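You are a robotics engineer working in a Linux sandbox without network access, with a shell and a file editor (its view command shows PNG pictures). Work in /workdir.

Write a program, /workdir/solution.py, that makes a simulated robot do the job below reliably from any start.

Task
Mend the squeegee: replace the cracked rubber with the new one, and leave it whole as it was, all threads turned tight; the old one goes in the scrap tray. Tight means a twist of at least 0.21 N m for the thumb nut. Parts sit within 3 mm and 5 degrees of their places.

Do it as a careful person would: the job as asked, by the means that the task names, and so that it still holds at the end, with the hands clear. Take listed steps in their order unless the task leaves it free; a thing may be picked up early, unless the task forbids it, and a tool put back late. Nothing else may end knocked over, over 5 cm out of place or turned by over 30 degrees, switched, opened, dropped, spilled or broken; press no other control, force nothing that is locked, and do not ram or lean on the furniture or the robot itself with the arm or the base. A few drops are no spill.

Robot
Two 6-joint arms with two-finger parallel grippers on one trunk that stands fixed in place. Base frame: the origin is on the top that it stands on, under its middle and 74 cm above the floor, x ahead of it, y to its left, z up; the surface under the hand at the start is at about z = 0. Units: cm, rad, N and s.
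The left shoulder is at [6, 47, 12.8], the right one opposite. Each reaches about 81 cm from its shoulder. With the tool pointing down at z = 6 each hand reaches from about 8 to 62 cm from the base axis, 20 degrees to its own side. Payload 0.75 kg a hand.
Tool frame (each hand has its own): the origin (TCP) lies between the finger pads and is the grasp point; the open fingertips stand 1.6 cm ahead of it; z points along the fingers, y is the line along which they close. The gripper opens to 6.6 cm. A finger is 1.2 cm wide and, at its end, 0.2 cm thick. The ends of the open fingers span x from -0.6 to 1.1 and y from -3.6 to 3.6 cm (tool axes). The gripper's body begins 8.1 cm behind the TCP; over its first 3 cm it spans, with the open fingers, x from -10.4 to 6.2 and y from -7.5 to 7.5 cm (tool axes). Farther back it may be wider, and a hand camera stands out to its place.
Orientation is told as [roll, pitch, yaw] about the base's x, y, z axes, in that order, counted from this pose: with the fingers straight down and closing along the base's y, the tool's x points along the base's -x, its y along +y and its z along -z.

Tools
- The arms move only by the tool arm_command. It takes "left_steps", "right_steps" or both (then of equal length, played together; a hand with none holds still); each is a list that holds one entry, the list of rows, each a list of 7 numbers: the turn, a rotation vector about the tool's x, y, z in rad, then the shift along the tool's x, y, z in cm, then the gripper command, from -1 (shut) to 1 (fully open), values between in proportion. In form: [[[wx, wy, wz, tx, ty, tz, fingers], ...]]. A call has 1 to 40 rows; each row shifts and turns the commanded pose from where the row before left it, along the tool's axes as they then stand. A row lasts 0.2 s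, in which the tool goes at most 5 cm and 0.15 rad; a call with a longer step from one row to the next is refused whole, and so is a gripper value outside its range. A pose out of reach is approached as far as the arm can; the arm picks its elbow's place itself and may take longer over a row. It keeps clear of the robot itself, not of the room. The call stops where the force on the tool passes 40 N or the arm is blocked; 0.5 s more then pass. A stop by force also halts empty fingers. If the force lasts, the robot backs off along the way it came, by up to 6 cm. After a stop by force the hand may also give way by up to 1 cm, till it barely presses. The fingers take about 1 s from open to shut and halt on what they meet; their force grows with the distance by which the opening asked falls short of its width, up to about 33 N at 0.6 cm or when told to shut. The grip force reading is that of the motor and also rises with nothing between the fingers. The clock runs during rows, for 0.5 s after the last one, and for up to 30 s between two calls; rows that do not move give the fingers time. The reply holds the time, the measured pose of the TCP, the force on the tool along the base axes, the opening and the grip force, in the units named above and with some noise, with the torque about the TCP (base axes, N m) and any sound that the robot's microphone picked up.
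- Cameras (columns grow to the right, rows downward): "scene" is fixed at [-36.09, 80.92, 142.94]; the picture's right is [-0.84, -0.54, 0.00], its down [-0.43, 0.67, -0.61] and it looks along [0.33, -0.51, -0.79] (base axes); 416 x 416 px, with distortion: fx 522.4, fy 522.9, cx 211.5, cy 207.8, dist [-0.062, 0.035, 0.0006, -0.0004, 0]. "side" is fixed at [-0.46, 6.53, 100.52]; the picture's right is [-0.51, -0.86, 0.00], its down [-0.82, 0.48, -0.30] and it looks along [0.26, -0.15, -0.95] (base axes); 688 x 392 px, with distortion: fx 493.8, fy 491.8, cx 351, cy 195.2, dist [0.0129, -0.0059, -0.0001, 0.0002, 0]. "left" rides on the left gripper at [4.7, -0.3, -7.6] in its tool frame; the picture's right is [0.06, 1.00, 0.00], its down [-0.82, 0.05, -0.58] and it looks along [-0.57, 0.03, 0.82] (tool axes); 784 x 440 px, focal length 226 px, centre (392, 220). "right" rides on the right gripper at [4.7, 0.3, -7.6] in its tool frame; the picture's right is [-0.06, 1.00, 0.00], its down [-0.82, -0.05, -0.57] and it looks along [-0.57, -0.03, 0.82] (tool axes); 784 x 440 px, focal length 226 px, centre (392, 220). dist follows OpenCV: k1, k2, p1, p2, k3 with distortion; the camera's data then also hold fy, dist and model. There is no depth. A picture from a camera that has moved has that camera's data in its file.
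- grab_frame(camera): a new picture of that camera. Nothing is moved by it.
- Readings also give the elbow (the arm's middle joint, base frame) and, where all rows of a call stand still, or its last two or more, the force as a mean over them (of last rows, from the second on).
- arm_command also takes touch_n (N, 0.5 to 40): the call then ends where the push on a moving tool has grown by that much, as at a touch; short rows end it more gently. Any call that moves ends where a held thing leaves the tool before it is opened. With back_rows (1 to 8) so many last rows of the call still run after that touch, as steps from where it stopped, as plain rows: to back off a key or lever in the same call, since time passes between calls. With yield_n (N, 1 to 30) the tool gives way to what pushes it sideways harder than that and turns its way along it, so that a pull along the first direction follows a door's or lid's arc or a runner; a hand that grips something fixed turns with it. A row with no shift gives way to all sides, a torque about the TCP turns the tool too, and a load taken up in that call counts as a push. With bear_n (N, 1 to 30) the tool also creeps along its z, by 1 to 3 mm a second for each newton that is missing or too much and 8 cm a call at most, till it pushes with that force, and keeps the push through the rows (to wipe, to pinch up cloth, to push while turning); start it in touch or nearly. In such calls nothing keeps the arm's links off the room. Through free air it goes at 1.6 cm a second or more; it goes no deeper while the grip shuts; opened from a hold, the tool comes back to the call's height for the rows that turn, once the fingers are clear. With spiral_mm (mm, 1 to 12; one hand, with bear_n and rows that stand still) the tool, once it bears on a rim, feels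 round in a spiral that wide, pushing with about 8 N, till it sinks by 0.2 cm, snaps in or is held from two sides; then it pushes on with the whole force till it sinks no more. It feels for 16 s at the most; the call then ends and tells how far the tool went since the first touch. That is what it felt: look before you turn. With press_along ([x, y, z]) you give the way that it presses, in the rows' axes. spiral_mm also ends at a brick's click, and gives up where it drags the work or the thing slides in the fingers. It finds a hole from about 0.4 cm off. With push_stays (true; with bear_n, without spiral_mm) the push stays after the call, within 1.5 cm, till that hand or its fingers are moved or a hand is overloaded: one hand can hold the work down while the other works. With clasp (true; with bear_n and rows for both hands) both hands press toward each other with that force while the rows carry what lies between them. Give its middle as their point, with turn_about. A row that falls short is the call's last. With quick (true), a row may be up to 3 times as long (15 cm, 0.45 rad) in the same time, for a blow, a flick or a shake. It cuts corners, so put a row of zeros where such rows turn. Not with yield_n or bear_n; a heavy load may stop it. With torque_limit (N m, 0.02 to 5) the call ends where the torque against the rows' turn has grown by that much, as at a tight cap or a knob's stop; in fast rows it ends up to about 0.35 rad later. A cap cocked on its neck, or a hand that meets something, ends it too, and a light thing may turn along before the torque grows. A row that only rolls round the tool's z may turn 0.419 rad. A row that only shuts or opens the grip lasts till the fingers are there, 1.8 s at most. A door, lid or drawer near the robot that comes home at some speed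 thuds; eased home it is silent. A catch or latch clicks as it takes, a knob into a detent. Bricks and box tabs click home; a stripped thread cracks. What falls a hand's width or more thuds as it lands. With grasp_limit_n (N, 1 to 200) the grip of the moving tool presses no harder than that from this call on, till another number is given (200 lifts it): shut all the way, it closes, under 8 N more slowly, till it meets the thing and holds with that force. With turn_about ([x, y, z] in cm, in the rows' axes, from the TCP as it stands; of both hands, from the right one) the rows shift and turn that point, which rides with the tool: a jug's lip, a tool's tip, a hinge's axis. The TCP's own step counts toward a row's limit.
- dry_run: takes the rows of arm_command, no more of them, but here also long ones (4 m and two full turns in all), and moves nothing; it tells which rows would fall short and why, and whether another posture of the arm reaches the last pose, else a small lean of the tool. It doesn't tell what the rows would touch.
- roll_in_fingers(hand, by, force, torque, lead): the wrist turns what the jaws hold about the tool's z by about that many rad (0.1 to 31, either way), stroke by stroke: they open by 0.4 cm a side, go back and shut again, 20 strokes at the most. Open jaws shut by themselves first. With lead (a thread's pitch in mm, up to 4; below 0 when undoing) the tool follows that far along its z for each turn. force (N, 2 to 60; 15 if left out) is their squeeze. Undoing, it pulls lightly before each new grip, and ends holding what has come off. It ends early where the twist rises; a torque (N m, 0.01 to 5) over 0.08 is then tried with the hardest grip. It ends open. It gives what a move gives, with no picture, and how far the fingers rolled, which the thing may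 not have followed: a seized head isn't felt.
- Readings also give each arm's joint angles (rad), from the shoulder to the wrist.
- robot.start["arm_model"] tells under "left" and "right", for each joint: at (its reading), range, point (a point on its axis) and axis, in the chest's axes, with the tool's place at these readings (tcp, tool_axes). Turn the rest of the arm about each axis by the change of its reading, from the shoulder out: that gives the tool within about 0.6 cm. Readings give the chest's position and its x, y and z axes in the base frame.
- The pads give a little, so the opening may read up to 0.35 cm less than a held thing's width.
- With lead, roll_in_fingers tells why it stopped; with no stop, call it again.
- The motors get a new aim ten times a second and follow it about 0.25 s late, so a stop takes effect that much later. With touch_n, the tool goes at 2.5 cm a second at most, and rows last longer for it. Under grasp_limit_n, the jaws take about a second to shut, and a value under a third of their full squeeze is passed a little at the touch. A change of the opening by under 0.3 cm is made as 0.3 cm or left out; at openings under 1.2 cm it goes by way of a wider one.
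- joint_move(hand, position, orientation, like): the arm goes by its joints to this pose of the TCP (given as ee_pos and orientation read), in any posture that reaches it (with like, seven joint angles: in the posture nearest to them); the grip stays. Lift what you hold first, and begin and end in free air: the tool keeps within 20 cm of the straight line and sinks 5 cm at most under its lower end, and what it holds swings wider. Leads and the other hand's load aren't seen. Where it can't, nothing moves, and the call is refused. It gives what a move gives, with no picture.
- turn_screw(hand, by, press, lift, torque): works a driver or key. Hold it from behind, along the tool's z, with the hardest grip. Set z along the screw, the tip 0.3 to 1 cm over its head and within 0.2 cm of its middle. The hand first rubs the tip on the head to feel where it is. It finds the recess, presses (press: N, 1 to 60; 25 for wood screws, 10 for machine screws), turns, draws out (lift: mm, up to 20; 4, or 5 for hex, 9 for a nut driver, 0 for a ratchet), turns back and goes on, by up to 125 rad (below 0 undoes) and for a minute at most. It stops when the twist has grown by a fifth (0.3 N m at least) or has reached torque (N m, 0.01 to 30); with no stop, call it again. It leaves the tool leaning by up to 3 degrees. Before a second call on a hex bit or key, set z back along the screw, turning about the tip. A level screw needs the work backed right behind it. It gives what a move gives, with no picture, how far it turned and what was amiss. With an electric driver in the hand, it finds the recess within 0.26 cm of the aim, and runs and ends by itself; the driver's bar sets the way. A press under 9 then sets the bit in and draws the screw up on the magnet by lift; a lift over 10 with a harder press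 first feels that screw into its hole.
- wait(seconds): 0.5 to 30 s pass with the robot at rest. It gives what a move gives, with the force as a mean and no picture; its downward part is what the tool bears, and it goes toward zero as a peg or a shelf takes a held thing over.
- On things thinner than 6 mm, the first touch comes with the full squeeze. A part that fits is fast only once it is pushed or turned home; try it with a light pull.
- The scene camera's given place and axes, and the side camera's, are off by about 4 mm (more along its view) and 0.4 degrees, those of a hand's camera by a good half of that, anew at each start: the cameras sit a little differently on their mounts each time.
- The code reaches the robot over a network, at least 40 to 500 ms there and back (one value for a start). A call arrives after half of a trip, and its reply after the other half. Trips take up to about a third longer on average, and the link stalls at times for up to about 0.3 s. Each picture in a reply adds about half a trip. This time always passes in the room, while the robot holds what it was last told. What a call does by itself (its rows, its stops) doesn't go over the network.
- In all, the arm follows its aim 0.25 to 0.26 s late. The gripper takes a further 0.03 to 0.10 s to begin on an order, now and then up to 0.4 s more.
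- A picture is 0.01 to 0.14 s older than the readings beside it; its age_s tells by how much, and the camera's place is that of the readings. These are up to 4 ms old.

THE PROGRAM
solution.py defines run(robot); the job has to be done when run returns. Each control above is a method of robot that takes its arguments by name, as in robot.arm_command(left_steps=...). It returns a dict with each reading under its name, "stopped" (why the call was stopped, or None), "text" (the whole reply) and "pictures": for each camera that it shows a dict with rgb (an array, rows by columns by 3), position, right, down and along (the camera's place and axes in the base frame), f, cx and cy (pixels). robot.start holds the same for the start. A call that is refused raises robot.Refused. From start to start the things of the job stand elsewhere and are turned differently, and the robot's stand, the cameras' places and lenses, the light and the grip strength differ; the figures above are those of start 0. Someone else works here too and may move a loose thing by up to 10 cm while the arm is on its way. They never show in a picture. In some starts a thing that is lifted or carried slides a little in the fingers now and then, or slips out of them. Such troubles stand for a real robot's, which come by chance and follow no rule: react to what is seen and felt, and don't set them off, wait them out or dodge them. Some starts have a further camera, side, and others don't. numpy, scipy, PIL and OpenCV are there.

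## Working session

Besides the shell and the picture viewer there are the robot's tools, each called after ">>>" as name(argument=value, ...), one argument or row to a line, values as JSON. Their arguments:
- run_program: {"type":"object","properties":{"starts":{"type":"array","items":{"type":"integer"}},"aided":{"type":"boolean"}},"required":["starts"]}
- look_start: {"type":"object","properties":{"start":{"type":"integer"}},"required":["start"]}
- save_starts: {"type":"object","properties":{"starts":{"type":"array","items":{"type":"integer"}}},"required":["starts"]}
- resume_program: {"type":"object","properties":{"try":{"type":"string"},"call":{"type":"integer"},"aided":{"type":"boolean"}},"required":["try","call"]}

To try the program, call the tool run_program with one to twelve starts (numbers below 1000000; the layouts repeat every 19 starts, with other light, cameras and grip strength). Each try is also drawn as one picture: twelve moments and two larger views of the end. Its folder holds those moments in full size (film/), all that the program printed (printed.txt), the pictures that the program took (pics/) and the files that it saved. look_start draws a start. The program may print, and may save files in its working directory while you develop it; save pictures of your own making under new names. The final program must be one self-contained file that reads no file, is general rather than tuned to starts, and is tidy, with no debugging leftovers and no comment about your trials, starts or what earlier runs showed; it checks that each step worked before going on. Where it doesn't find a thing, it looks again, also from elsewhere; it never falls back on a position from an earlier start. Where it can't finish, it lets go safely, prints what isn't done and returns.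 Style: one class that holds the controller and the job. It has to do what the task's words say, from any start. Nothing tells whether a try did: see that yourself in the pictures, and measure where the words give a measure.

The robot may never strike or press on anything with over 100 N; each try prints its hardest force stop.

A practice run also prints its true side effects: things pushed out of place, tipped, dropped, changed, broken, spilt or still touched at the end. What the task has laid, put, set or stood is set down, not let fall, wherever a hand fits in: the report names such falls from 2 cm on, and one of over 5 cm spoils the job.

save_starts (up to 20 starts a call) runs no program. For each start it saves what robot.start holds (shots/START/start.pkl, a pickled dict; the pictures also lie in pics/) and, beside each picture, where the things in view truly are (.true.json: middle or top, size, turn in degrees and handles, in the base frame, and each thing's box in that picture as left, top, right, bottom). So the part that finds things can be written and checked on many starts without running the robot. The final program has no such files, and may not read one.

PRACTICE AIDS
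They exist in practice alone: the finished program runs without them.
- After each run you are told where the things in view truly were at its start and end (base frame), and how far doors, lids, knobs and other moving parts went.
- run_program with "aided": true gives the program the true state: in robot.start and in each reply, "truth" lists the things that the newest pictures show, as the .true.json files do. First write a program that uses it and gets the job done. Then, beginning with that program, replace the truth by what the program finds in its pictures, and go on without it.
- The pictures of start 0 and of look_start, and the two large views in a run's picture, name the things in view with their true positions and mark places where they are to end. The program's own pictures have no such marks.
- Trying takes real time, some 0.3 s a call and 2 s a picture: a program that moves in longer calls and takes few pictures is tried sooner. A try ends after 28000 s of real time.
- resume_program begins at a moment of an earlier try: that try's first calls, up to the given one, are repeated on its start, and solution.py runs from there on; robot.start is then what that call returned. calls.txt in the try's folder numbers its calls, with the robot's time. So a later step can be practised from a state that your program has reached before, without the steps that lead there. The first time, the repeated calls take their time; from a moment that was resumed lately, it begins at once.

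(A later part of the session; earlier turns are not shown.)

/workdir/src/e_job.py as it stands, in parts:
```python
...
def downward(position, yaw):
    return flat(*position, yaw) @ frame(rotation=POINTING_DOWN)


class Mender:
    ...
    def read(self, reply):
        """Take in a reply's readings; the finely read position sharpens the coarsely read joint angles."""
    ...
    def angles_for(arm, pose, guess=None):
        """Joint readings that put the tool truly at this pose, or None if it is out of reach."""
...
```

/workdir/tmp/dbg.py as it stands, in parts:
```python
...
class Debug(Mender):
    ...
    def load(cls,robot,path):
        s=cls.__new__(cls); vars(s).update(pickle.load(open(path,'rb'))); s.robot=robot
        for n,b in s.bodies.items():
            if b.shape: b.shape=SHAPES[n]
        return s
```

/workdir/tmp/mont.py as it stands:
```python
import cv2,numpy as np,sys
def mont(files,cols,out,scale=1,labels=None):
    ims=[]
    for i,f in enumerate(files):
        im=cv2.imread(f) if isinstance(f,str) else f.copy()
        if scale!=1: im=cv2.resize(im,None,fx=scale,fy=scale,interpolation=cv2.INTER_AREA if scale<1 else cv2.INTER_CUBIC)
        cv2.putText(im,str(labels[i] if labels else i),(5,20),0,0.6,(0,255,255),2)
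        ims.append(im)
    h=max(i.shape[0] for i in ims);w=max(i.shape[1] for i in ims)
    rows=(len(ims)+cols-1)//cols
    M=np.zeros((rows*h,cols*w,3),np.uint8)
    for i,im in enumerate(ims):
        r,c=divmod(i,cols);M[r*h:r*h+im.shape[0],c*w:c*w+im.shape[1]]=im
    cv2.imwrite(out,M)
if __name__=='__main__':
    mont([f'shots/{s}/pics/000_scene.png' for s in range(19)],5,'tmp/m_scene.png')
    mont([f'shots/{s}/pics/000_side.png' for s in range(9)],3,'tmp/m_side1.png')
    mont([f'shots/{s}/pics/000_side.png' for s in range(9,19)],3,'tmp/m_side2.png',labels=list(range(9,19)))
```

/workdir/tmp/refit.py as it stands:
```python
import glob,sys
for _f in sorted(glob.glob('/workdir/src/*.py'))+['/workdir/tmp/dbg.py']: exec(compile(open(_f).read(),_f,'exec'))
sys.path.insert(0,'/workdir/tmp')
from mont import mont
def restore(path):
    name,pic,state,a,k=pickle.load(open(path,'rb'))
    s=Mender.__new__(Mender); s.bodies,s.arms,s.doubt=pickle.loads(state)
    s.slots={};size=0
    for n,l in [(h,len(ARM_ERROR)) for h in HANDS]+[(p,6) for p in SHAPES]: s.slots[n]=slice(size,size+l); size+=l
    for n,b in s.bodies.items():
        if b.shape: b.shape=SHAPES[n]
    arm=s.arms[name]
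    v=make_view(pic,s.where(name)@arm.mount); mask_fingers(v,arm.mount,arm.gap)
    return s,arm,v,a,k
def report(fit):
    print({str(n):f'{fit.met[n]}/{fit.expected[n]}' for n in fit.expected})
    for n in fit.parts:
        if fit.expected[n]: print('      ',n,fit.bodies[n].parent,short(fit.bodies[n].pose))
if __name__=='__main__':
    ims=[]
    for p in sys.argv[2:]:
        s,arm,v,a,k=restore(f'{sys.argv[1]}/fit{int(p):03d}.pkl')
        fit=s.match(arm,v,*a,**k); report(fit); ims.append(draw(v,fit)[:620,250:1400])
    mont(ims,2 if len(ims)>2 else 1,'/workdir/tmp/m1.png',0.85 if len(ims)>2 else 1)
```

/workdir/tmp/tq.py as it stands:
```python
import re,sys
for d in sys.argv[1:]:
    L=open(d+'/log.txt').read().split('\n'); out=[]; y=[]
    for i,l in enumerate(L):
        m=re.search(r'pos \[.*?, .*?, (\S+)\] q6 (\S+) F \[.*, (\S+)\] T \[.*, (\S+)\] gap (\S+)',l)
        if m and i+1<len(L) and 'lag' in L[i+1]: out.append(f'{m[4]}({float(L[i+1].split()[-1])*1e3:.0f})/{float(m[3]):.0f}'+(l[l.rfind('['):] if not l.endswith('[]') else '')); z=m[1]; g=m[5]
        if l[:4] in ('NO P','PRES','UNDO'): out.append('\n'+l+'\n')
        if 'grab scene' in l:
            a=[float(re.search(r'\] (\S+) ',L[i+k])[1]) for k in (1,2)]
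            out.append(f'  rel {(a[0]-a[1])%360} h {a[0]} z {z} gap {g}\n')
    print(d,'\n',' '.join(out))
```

```bash
cd /workdir; sed -i "s/^        if 'grab scene' in l:/        if l[:4] in ('NO P','PRES','UNDO'): out.append('\\\\n'+l+'\\\\n')\n        if 'grab scene' in l:/" tmp/tq.py; python tmp/tq.py runs/013_start{0,12,9}; grep -h "roll_in\|wait" runs/013*/log.txt | cut -c1-600; grep -h "^#.*t=" runs/013*/log.txt | grep -v "\[\]$" | cut -c1-500
```

```text
runs/013_start0 
 
NO PRESS
 0.16(19)/-0 0.09(12)/1 0.31(25)/-0   rel 4.0 h -115.0 z 4.68 gap 2.66
 0.16(17)/1 0.15(17)/0 0.18(21)/3   rel 5.0 h -123.0 z 4.66 gap 2.66
 0.1(10)/1 0.09(8)/0 0.2(13)/0   rel 5.0 h -131.0 z 4.68 gap 2.66
 0.11(14)/-0 0.06(8)/1 0.11(18)/0   rel 6.0 h -139.0 z 4.67 gap 2.66
 0.2(21)/-0 0.08(10)/0 0.11(14)/-0   rel 5.0 h -148.0 z 4.67 gap 2.66
 0.11(14)/0 0.15(18)/2 0.22(23)/-0   rel 7.0 h -155.0 z 4.68 gap 2.66
 
PRESS
 0.02(10)/18 -0.02(3)/21 0.03(2)/15   rel 24.0 h -156.0 z 4.62 gap 2.48
 0.05(3)/16 0.06(4)/14 0.04(6)/14   rel 32.0 h -156.0 z 4.63 gap 2.48
 0.06(8)/16 0.05(10)/14 0.04(11)/17   rel 41.0 h -156.0 z 4.62 gap 2.48
 0.03(10)/18 0.0(8)/15 0.09(11)/15   rel 49.0 h -156.0 z 4.6 gap 2.48
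 0.07(13)/14 0.1(9)/15 0.11(19)/18   rel 58.0 h -156.0 z 4.59 gap 2.48
 0.05(10)/19 0.03(11)/18 0.13(12)/20   rel 67.0 h -156.0 z 4.58 gap 2.48
 0.28(25)/14 0.25(21)/16 0.48(43)/12   rel 73.0 h -156.0 z 4.58 gap 2.48
 0.29(22)/17 0.39(32)/16 0.5(40)/16   rel 80.0 h -157.0 z 4.56 gap 2.52
 0.63(55)/14   rel 81.0 h -158.0 z 4.56 gap 2.52
 
UNDO
 -0.15(-14)/-0 -0.17(-15)/-0 -0.18(-11)/-0   rel 81.0 h -152.0 z 4.6 gap 2.48
 -0.19(-11)/-0 -0.23(-15)/1 -0.11(-11)/0   rel 81.0 h -144.0 z 4.6 gap 2.48
 -0.18(-9)/0 -0.12(-12)/-1 -0.13(-8)/-0   rel 81.0 h -136.0 z 4.6 gap 2.48
 
UNDO pressed
 -0.33(-19)/12 -0.35(-27)/9 -0.32(-19)/10   rel 80.0 h -136.0 z 4.62 gap 2.69
 -0.28(-15)/7 -0.27(-18)/9 -0.1(-10)/8   rel 80.0 h -135.0 z 4.58 gap 2.62
 -0.13(-12)/8 0.04(5)/7 -0.12(-10)/6   rel 80.0 h -135.0 z 4.56 gap 2.52
 -0.26(-24)/6 -0.41(-32)/7 -0.46(-36)/8   rel 79.0 h -133.0 z 4.52 gap 2.48
 -0.45(-34)/8 -0.49(-35)/9 -0.44(-33)/7   rel 77.0 h -127.0 z 4.53 gap 2.48
 -0.45(-37)/8 -0.46(-39)/9 -0.4(-34)/8   rel 75.0 h -121.0 z 4.53 gap 2.52
 -0.5(-29)/7 -0.46(-30)/8 -0.45(-29)/6   rel 73.0 h -114.0 z 4.52 gap 2.52
   rel 37.0 h 97.0 z 4.52 gap 2.52

runs/013_start12 
 
NO PRESS
 0.22(19)/-1 0.22(23)/-1 0.26(19)/-0   rel 4.0 h -128.0 z 4.88 gap 2.67
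 0.22(19)/-0 0.24(21)/-1 0.16(21)/-0   rel 5.0 h -136.0 z 4.88 gap 2.67
 0.18(18)/-1 0.22(21)/0 0.19(21)/-0   rel 5.0 h -144.0 z 4.88 gap 2.67
 0.16(17)/-1 0.12(16)/-0 0.21(17)/0   rel 5.0 h -153.0 z 4.89 gap 2.67
 0.14(18)/0 0.2(19)/-1 0.21(17)/-0   rel 6.0 h -161.0 z 4.89 gap 2.67
 0.14(18)/1 0.18(17)/-1 0.13(15)/0   rel 5.0 h -170.0 z 4.89 gap 2.67
 
PRESS
 0.04(1)/18 0.16(9)/20 0.18(11)/19   rel 23.0 h -170.0 z 4.81 gap 2.51
 0.15(12)/18 0.13(9)/21 0.08(4)/20   rel 32.0 h -170.0 z 4.79 gap 2.51
 0.17(8)/21 0.18(8)/20 0.15(10)/20   rel 40.0 h -170.0 z 4.77 gap 2.51
 0.16(6)/20 0.15(16)/16 0.13(12)/15   rel 49.0 h -170.0 z 4.77 gap 2.51
 0.17(10)/15 0.16(9)/19 0.13(15)/16   rel 57.0 h -170.0 z 4.76 gap 2.51
 0.16(17)/15 0.24(18)/16 0.25(26)/15   rel 65.0 h -170.0 z 4.76 gap 2.51
 0.28(25)/15 0.36(26)/15 0.41(38)/16   rel 72.0 h -171.0 z 4.74 gap 2.51
 0.47(41)/15 0.56(44)/15   rel 76.0 h -171.0 z 4.72 gap 2.51
 
UNDO
 -0.11(-15)/0 0.01(-6)/1 -0.21(-23)/-0   rel 76.0 h -171.0 z 4.83 gap 2.51
 -0.23(-19)/1 -0.29(-28)/-1 -0.28(-24)/-1   rel 76.0 h -164.0 z 4.83 gap 2.51
 -0.19(-20)/-1 -0.19(-18)/-0 -0.14(-16)/1   rel 75.0 h -156.0 z 4.84 gap 2.48
 
UNDO pressed
 -0.21(-28)/16 -0.13(-24)/17 -0.23(-18)/16   rel 68.0 h -155.0 z 4.84 gap 2.67
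 -0.32(-29)/9 -0.29(-27)/9 -0.21(-23)/11   rel 67.0 h -155.0 z 4.8 gap 2.7
 -0.22(-26)/8 -0.12(-20)/8 -0.14(-14)/7   rel 67.0 h -155.0 z 4.76 gap 2.62
 -0.07(-13)/9 0.02(-8)/6 -0.05(-12)/9   rel 67.0 h -155.0 z 4.71 gap 2.51
 -0.23(-31)/7 -0.43(-35)/7 -0.46(-37)/7   rel 65.0 h -152.0 z 4.7 gap 2.51
 -0.46(-34)/5 -0.49(-39)/7 -0.38(-38)/10   rel 63.0 h -146.0 z 4.7 gap 2.51
 -0.44(-39)/8 -0.22(-23)/11 -0.36(-31)/5   rel 55.0 h -145.0 z 4.7 gap 2.51
   rel 49.0 h -153.0 z 4.7 gap 2.51

runs/013_start9 
 
NO PRESS
 -0.02(5)/-0 0.1(15)/0 0.21(19)/1   rel 1.0 h -86.0 z 4.46 gap 2.5
 0.18(22)/0 0.26(18)/0 0.19(14)/0   rel 3.0 h -92.0 z 4.47 gap 2.48
 0.16(11)/1 0.23(16)/-0 0.15(15)/-0   rel 4.0 h -100.0 z 4.5 gap 2.48
 0.16(20)/-0 0.17(14)/-1 0.17(15)/-0   rel 3.0 h -109.0 z 4.51 gap 2.48
 0.2(20)/-1 0.24(21)/-0 0.21(21)/-1   rel 3.0 h -117.0 z 4.5 gap 2.48
 0.15(13)/-0 0.21(11)/-1 0.16(15)/1   rel 4.0 h -125.0 z 4.51 gap 2.48
 
PRESS
 -0.01(6)/22 -0.02(6)/20 0.04(8)/23   rel 7.0 h -125.0 z 4.49 gap 2.5
 -0.02(3)/23 0.01(5)/22 0.06(7)/18   rel 15.0 h -125.0 z 4.45 gap 2.5
 0.04(8)/22 -0.03(4)/18 0.03(5)/19   rel 24.0 h -125.0 z 4.4 gap 2.48
 0.0(2)/19 -0.02(2)/18 0.06(3)/14   rel 32.0 h -125.0 z 4.36 gap 2.48
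 0.05(4)/20 0.04(3)/18 0.03(5)/19   rel 40.0 h -125.0 z 4.35 gap 2.48
 0.03(6)/15 0.07(7)/14 0.05(10)/20   rel 49.0 h -125.0 z 4.34 gap 2.48
 0.08(11)/14 0.06(10)/19 0.1(11)/15   rel 57.0 h -125.0 z 4.34 gap 2.48
 0.03(9)/20 0.11(14)/14 0.07(9)/19   rel 65.0 h -126.0 z 4.33 gap 2.48
 0.19(21)/14 0.24(24)/17 0.31(27)/14   rel 70.0 h -126.0 z 4.31 gap 2.5
 0.35(23)/16 0.35(31)/17 0.43(37)/18   rel 77.0 h -126.0 z 4.27 gap 2.52
 0.53(35)/12 0.58(45)/15   rel 79.0 h -128.0 z 4.26 gap 2.52
 
UNDO
 -0.23(-17)/0 -0.2(-19)/0 -0.2(-18)/0   rel 79.0 h -121.0 z 4.67 gap 2.66
 -0.2(-21)/1 -0.2(-13)/-1 -0.21(-16)/0   rel 78.0 h -113.0 z 4.67 gap 2.66
 -0.24(-17)/0 -0.23(-13)/-0 -0.25(-16)/0   rel 79.0 h -104.0 z 4.67 gap 2.66
 
UNDO pressed
 0.01(-5)/10 -0.02(-8)/10 -0.15(-14)/10   rel 79.0 h -104.0 z 4.51 gap 2.52
 -0.28(-27)/11 -0.44(-37)/12 -0.49(-37)/12   rel 77.0 h -103.0 z 4.45 gap 2.52
 -0.5(-39)/12 -0.51(-41)/13 -0.48(-35)/9   rel 74.0 h -99.0 z 4.44 gap 2.52
 -0.55(-43)/14 -0.48(-39)/9 -0.52(-47)/8   rel 70.0 h -95.0 z 4.43 gap 2.52
 -0.57(-46)/7 -0.41(-32)/14 -0.31(-29)/13   rel 65.0 h -91.0 z 4.41 gap 2.52
 -0.3(-25)/7 -0.42(-30)/8 -0.45(-36)/10   rel 58.0 h -90.0 z 4.42 gap 2.52
 -0.16(-15)/12 -0.12(-9)/12 -0.23(-26)/11   rel 48.0 h -90.0 z 4.41 gap 2.52
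   rel 30.0 h 125.0 z 4.41 gap 2.52

#88 t=119.3 wait right  {'seconds': 1.0} pos [24.6, -11.64, 4.62] q6 0.157 F [0.6, -0.1, -1.4] T [0.04, 0.04, -0.07] gap 3.81 0.0   []
#156 t=252.8 roll_in_fingers right  {'hand': 'right', 'by': 3.0, 'torque': 0.3, 'lead': 1.25} pos [28.6, -2.85, 3.46] q6 2.302 F [2.5, 3.0, -0.9] T [0.06, 0.04, 0.0] gap 6.58 0.0   ['fingers rolled: 3.002', 'strokes: 3']
#87 t=101.0 wait right  {'seconds': 1.0} pos [30.13, -22.42, 4.75] q6 0.084 F [1.7, 0.9, -0.1] T [-0.12, 0.25, -0.06] gap 3.81 0.0   []
#157 t=180.2 roll_in_fingers right  {'hand': 'right', 'by': 3.0, 'torque': 0.3, 'lead': 1.25} pos [36.19, -14.86, 4.56] q6 -0.021 F [-0.6, -0.4, 0.9] T [-0.01, 0.14, -0.02] gap 0.0 18.6 STOP the jaws are shut, and hold nothing ['fingers rolled: 0.0', 'strokes: 0', 'stopped: the jaws are shut, and hold nothing']
#95 t=111.6 wait right  {'seconds': 1.0} pos [20.12, -14.79, 4.28] q6 0.543 F [1.7, 2.4, -0.7] T [0.15, -0.08, 0.03] gap 3.82 0.0   []
#162 t=205.3 roll_in_fingers right  {'hand': 'right', 'by': 3.0, 'torque': 0.3, 'lead': 1.25} pos [20.08, -4.62, 4.38] q6 1.401 F [0.4, 2.1, 0.2] T [-0.34, 0.03, 0.0] gap 4.04 0.0   ['fingers rolled: 3.002', 'strokes: 3']
#156 t=252.8 roll_in_fingers right  {'hand': 'right', 'by': 3.0, 'torque': 0.3, 'lead': 1.25} pos [28.6, -2.85, 3.46] q6 2.302 F [2.5, 3.0, -0.9] T [0.06, 0.04, 0.0] gap 6.58 0.0   ['fingers rolled: 3.002', 'strokes: 3']
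#157 t=180.2 roll_in_fingers right  {'hand': 'right', 'by': 3.0, 'torque': 0.3, 'lead': 1.25} pos [36.19, -14.86, 4.56] q6 -0.021 F [-0.6, -0.4, 0.9] T [-0.01, 0.14, -0.02] gap 0.0 18.6 STOP the jaws are shut, and hold nothing ['fingers rolled: 0.0', 'strokes: 0', 'stopped: the jaws are shut, and hold nothing']
#162 t=205.3 roll_in_fingers right  {'hand': 'right', 'by': 3.0, 'torque': 0.3, 'lead': 1.25} pos [20.08, -4.62, 4.38] q6 1.401 F [0.4, 2.1, 0.2] T [-0.34, 0.03, 0.0] gap 4.04 0.0   ['fingers rolled: 3.002', 'strokes: 3']
```

```bash
cd /workdir; python - <<'E'
import sys; sys.path.insert(0,'/workdir/tmp')
from mont import mont
S=(0,7,3,12,9,14)
mont([f'runs/011_start{s}/pics/004_scene.png' for s in S],3,'tmp/m1.png',1.3,labels=S)
mont([f'runs/011_start{s}/pics/{p}.png' for s in (0,7,3) for p in ('005_side','011_right')],2,'tmp/m2.png',1)
E
```

```text
(no output)
```

View /workdir/tmp/m1.png

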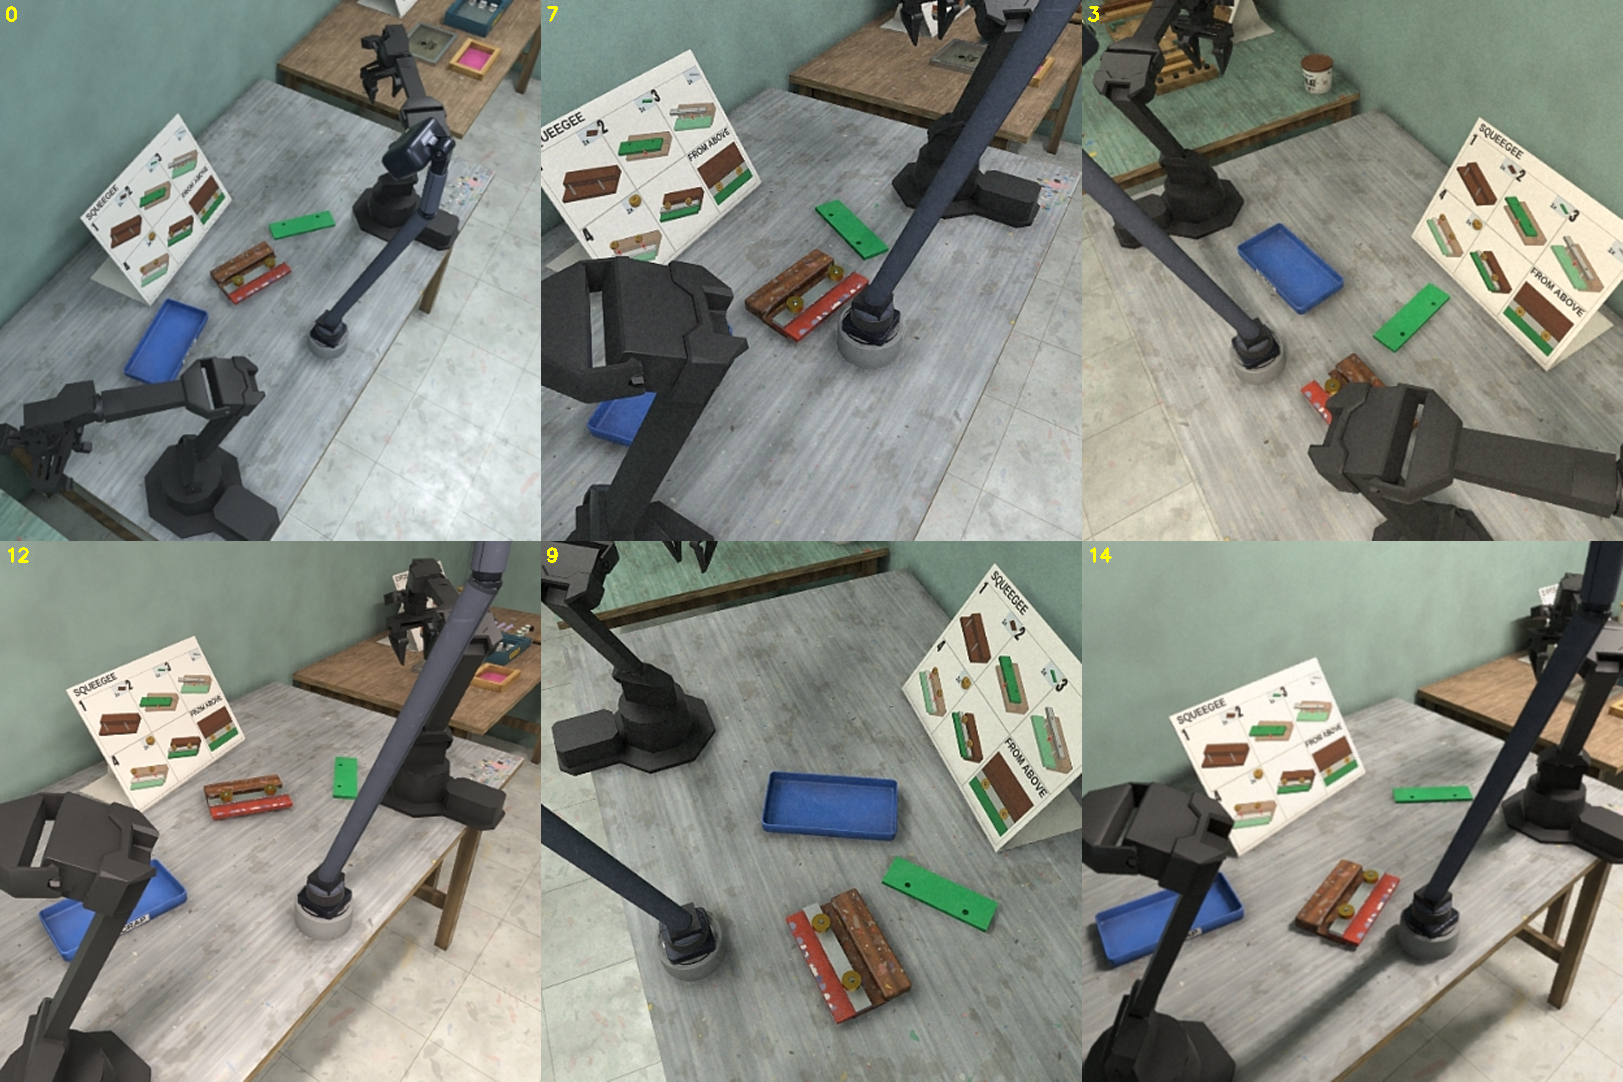

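View /workdir/tmp/m2.png

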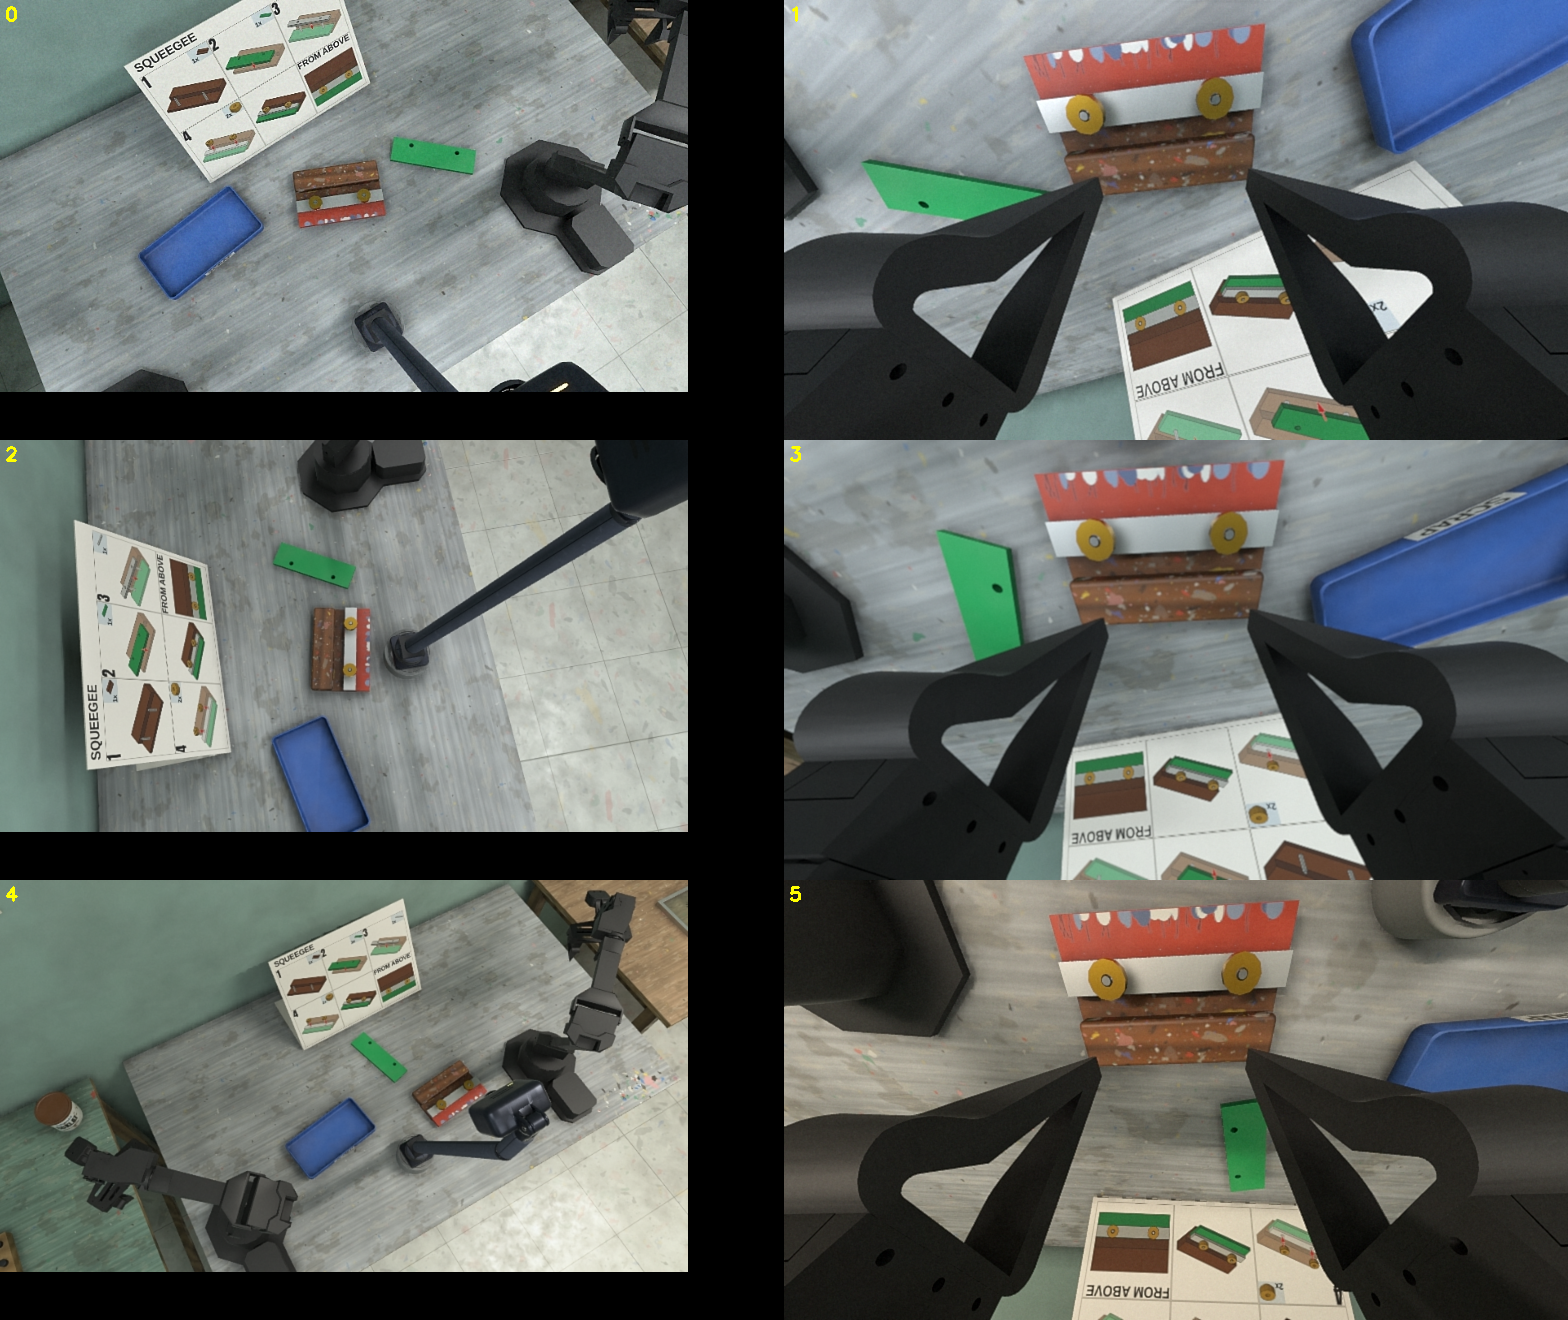

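```bash
cd /workdir; cat > tmp/t9.py <<'E'
exec(open('/workdir/tmp/refit.py').read().split("if __name__")[0])
st=pickle.load(open('shots/0/start.pkl','rb'))
class Rb: start=st
s=Mender(Rb); R=s.arms['right']
for z in (1.8,4.7,7,9,13,16,24,32):
    ok=[r for r in np.arange(5,70,0.25) if s.angles_for(R,downward((6+r*.7071,-47+r*.7071,z),0.7)) is not None]
    print(z,min(ok),max(ok),[s.angles_for(R,downward((6+r*.7071,-47+r*.7071,z),0.7)) for r in (max(ok),max(ok)-1,max(ok)-3)])
t=time.time()
for i in range(100): s.angles_for(R,downward((30,-10,5),0.7))
print((time.time()-t)/100)
t=time.time()
for i in range(100): s.angles_for(R,downward((60,10,5),0.7))
print((time.time()-t)/100)
E
python tmp/t9.py
```

```text
1.8 5.0 59.75 [array([ 0.785,  1.159,  0.33 , -0.   ,  1.653,  0.085]), array([ 0.785,  1.032,  0.582, -0.   ,  1.528,  0.085]), array([ 0.785,  0.9  ,  0.839, -0.   ,  1.404,  0.085])]
4.7 5.0 59.25 [array([ 0.785,  1.113,  0.326, -0.   ,  1.704,  0.085]), array([ 0.785,  0.984,  0.579, -0.   ,  1.579,  0.085]), array([ 0.785,  0.851,  0.835, -0.   ,  1.457,  0.085])]
7 5.0 58.75 [array([0.785, 1.075, 0.323, 0.   , 1.744, 0.085]), array([ 0.785,  0.946,  0.577, -0.   ,  1.62 ,  0.085]), array([ 0.785,  0.811,  0.832, -0.   ,  1.499,  0.085])]
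9 5.0 58.25 [array([0.785, 1.046, 0.313, 0.   , 1.783, 0.085]), array([ 0.785,  0.913,  0.572, -0.   ,  1.657,  0.085]), array([ 0.785,  0.778,  0.827, -0.   ,  1.538,  0.085])]
13 5.0 57.0 [array([0.785, 0.98 , 0.307, 0.   , 1.856, 0.085]), array([ 0.785,  0.846,  0.566, -0.   ,  1.73 ,  0.085]), array([ 0.785,  0.709,  0.819, -0.   ,  1.615,  0.085])]
16 5.0 55.75 [array([0.785, 0.904, 0.352, 0.   , 1.887, 0.085]), array([0.785, 0.785, 0.579, 0.   , 1.779, 0.085]), array([ 0.785,  0.651,  0.822, -0.   ,  1.669,  0.085])]
24 5.0 51.75 [array([0.785, 0.764, 0.335, 0.   , 2.043, 0.085]), array([0.785, 0.644, 0.56 , 0.   , 1.938, 0.085]), array([0.785, 0.51 , 0.795, 0.   , 1.838, 0.085])]
32 5.0 45.5 [array([0.785, 0.534, 0.459, 0.   , 2.149, 0.085]), array([0.785, 0.45 , 0.608, 0.   , 2.085, 0.085]), array([0.785, 0.33 , 0.803, 0.   , 2.01 , 0.085])]
0.0006506085395812988
0.004743595123291016
```

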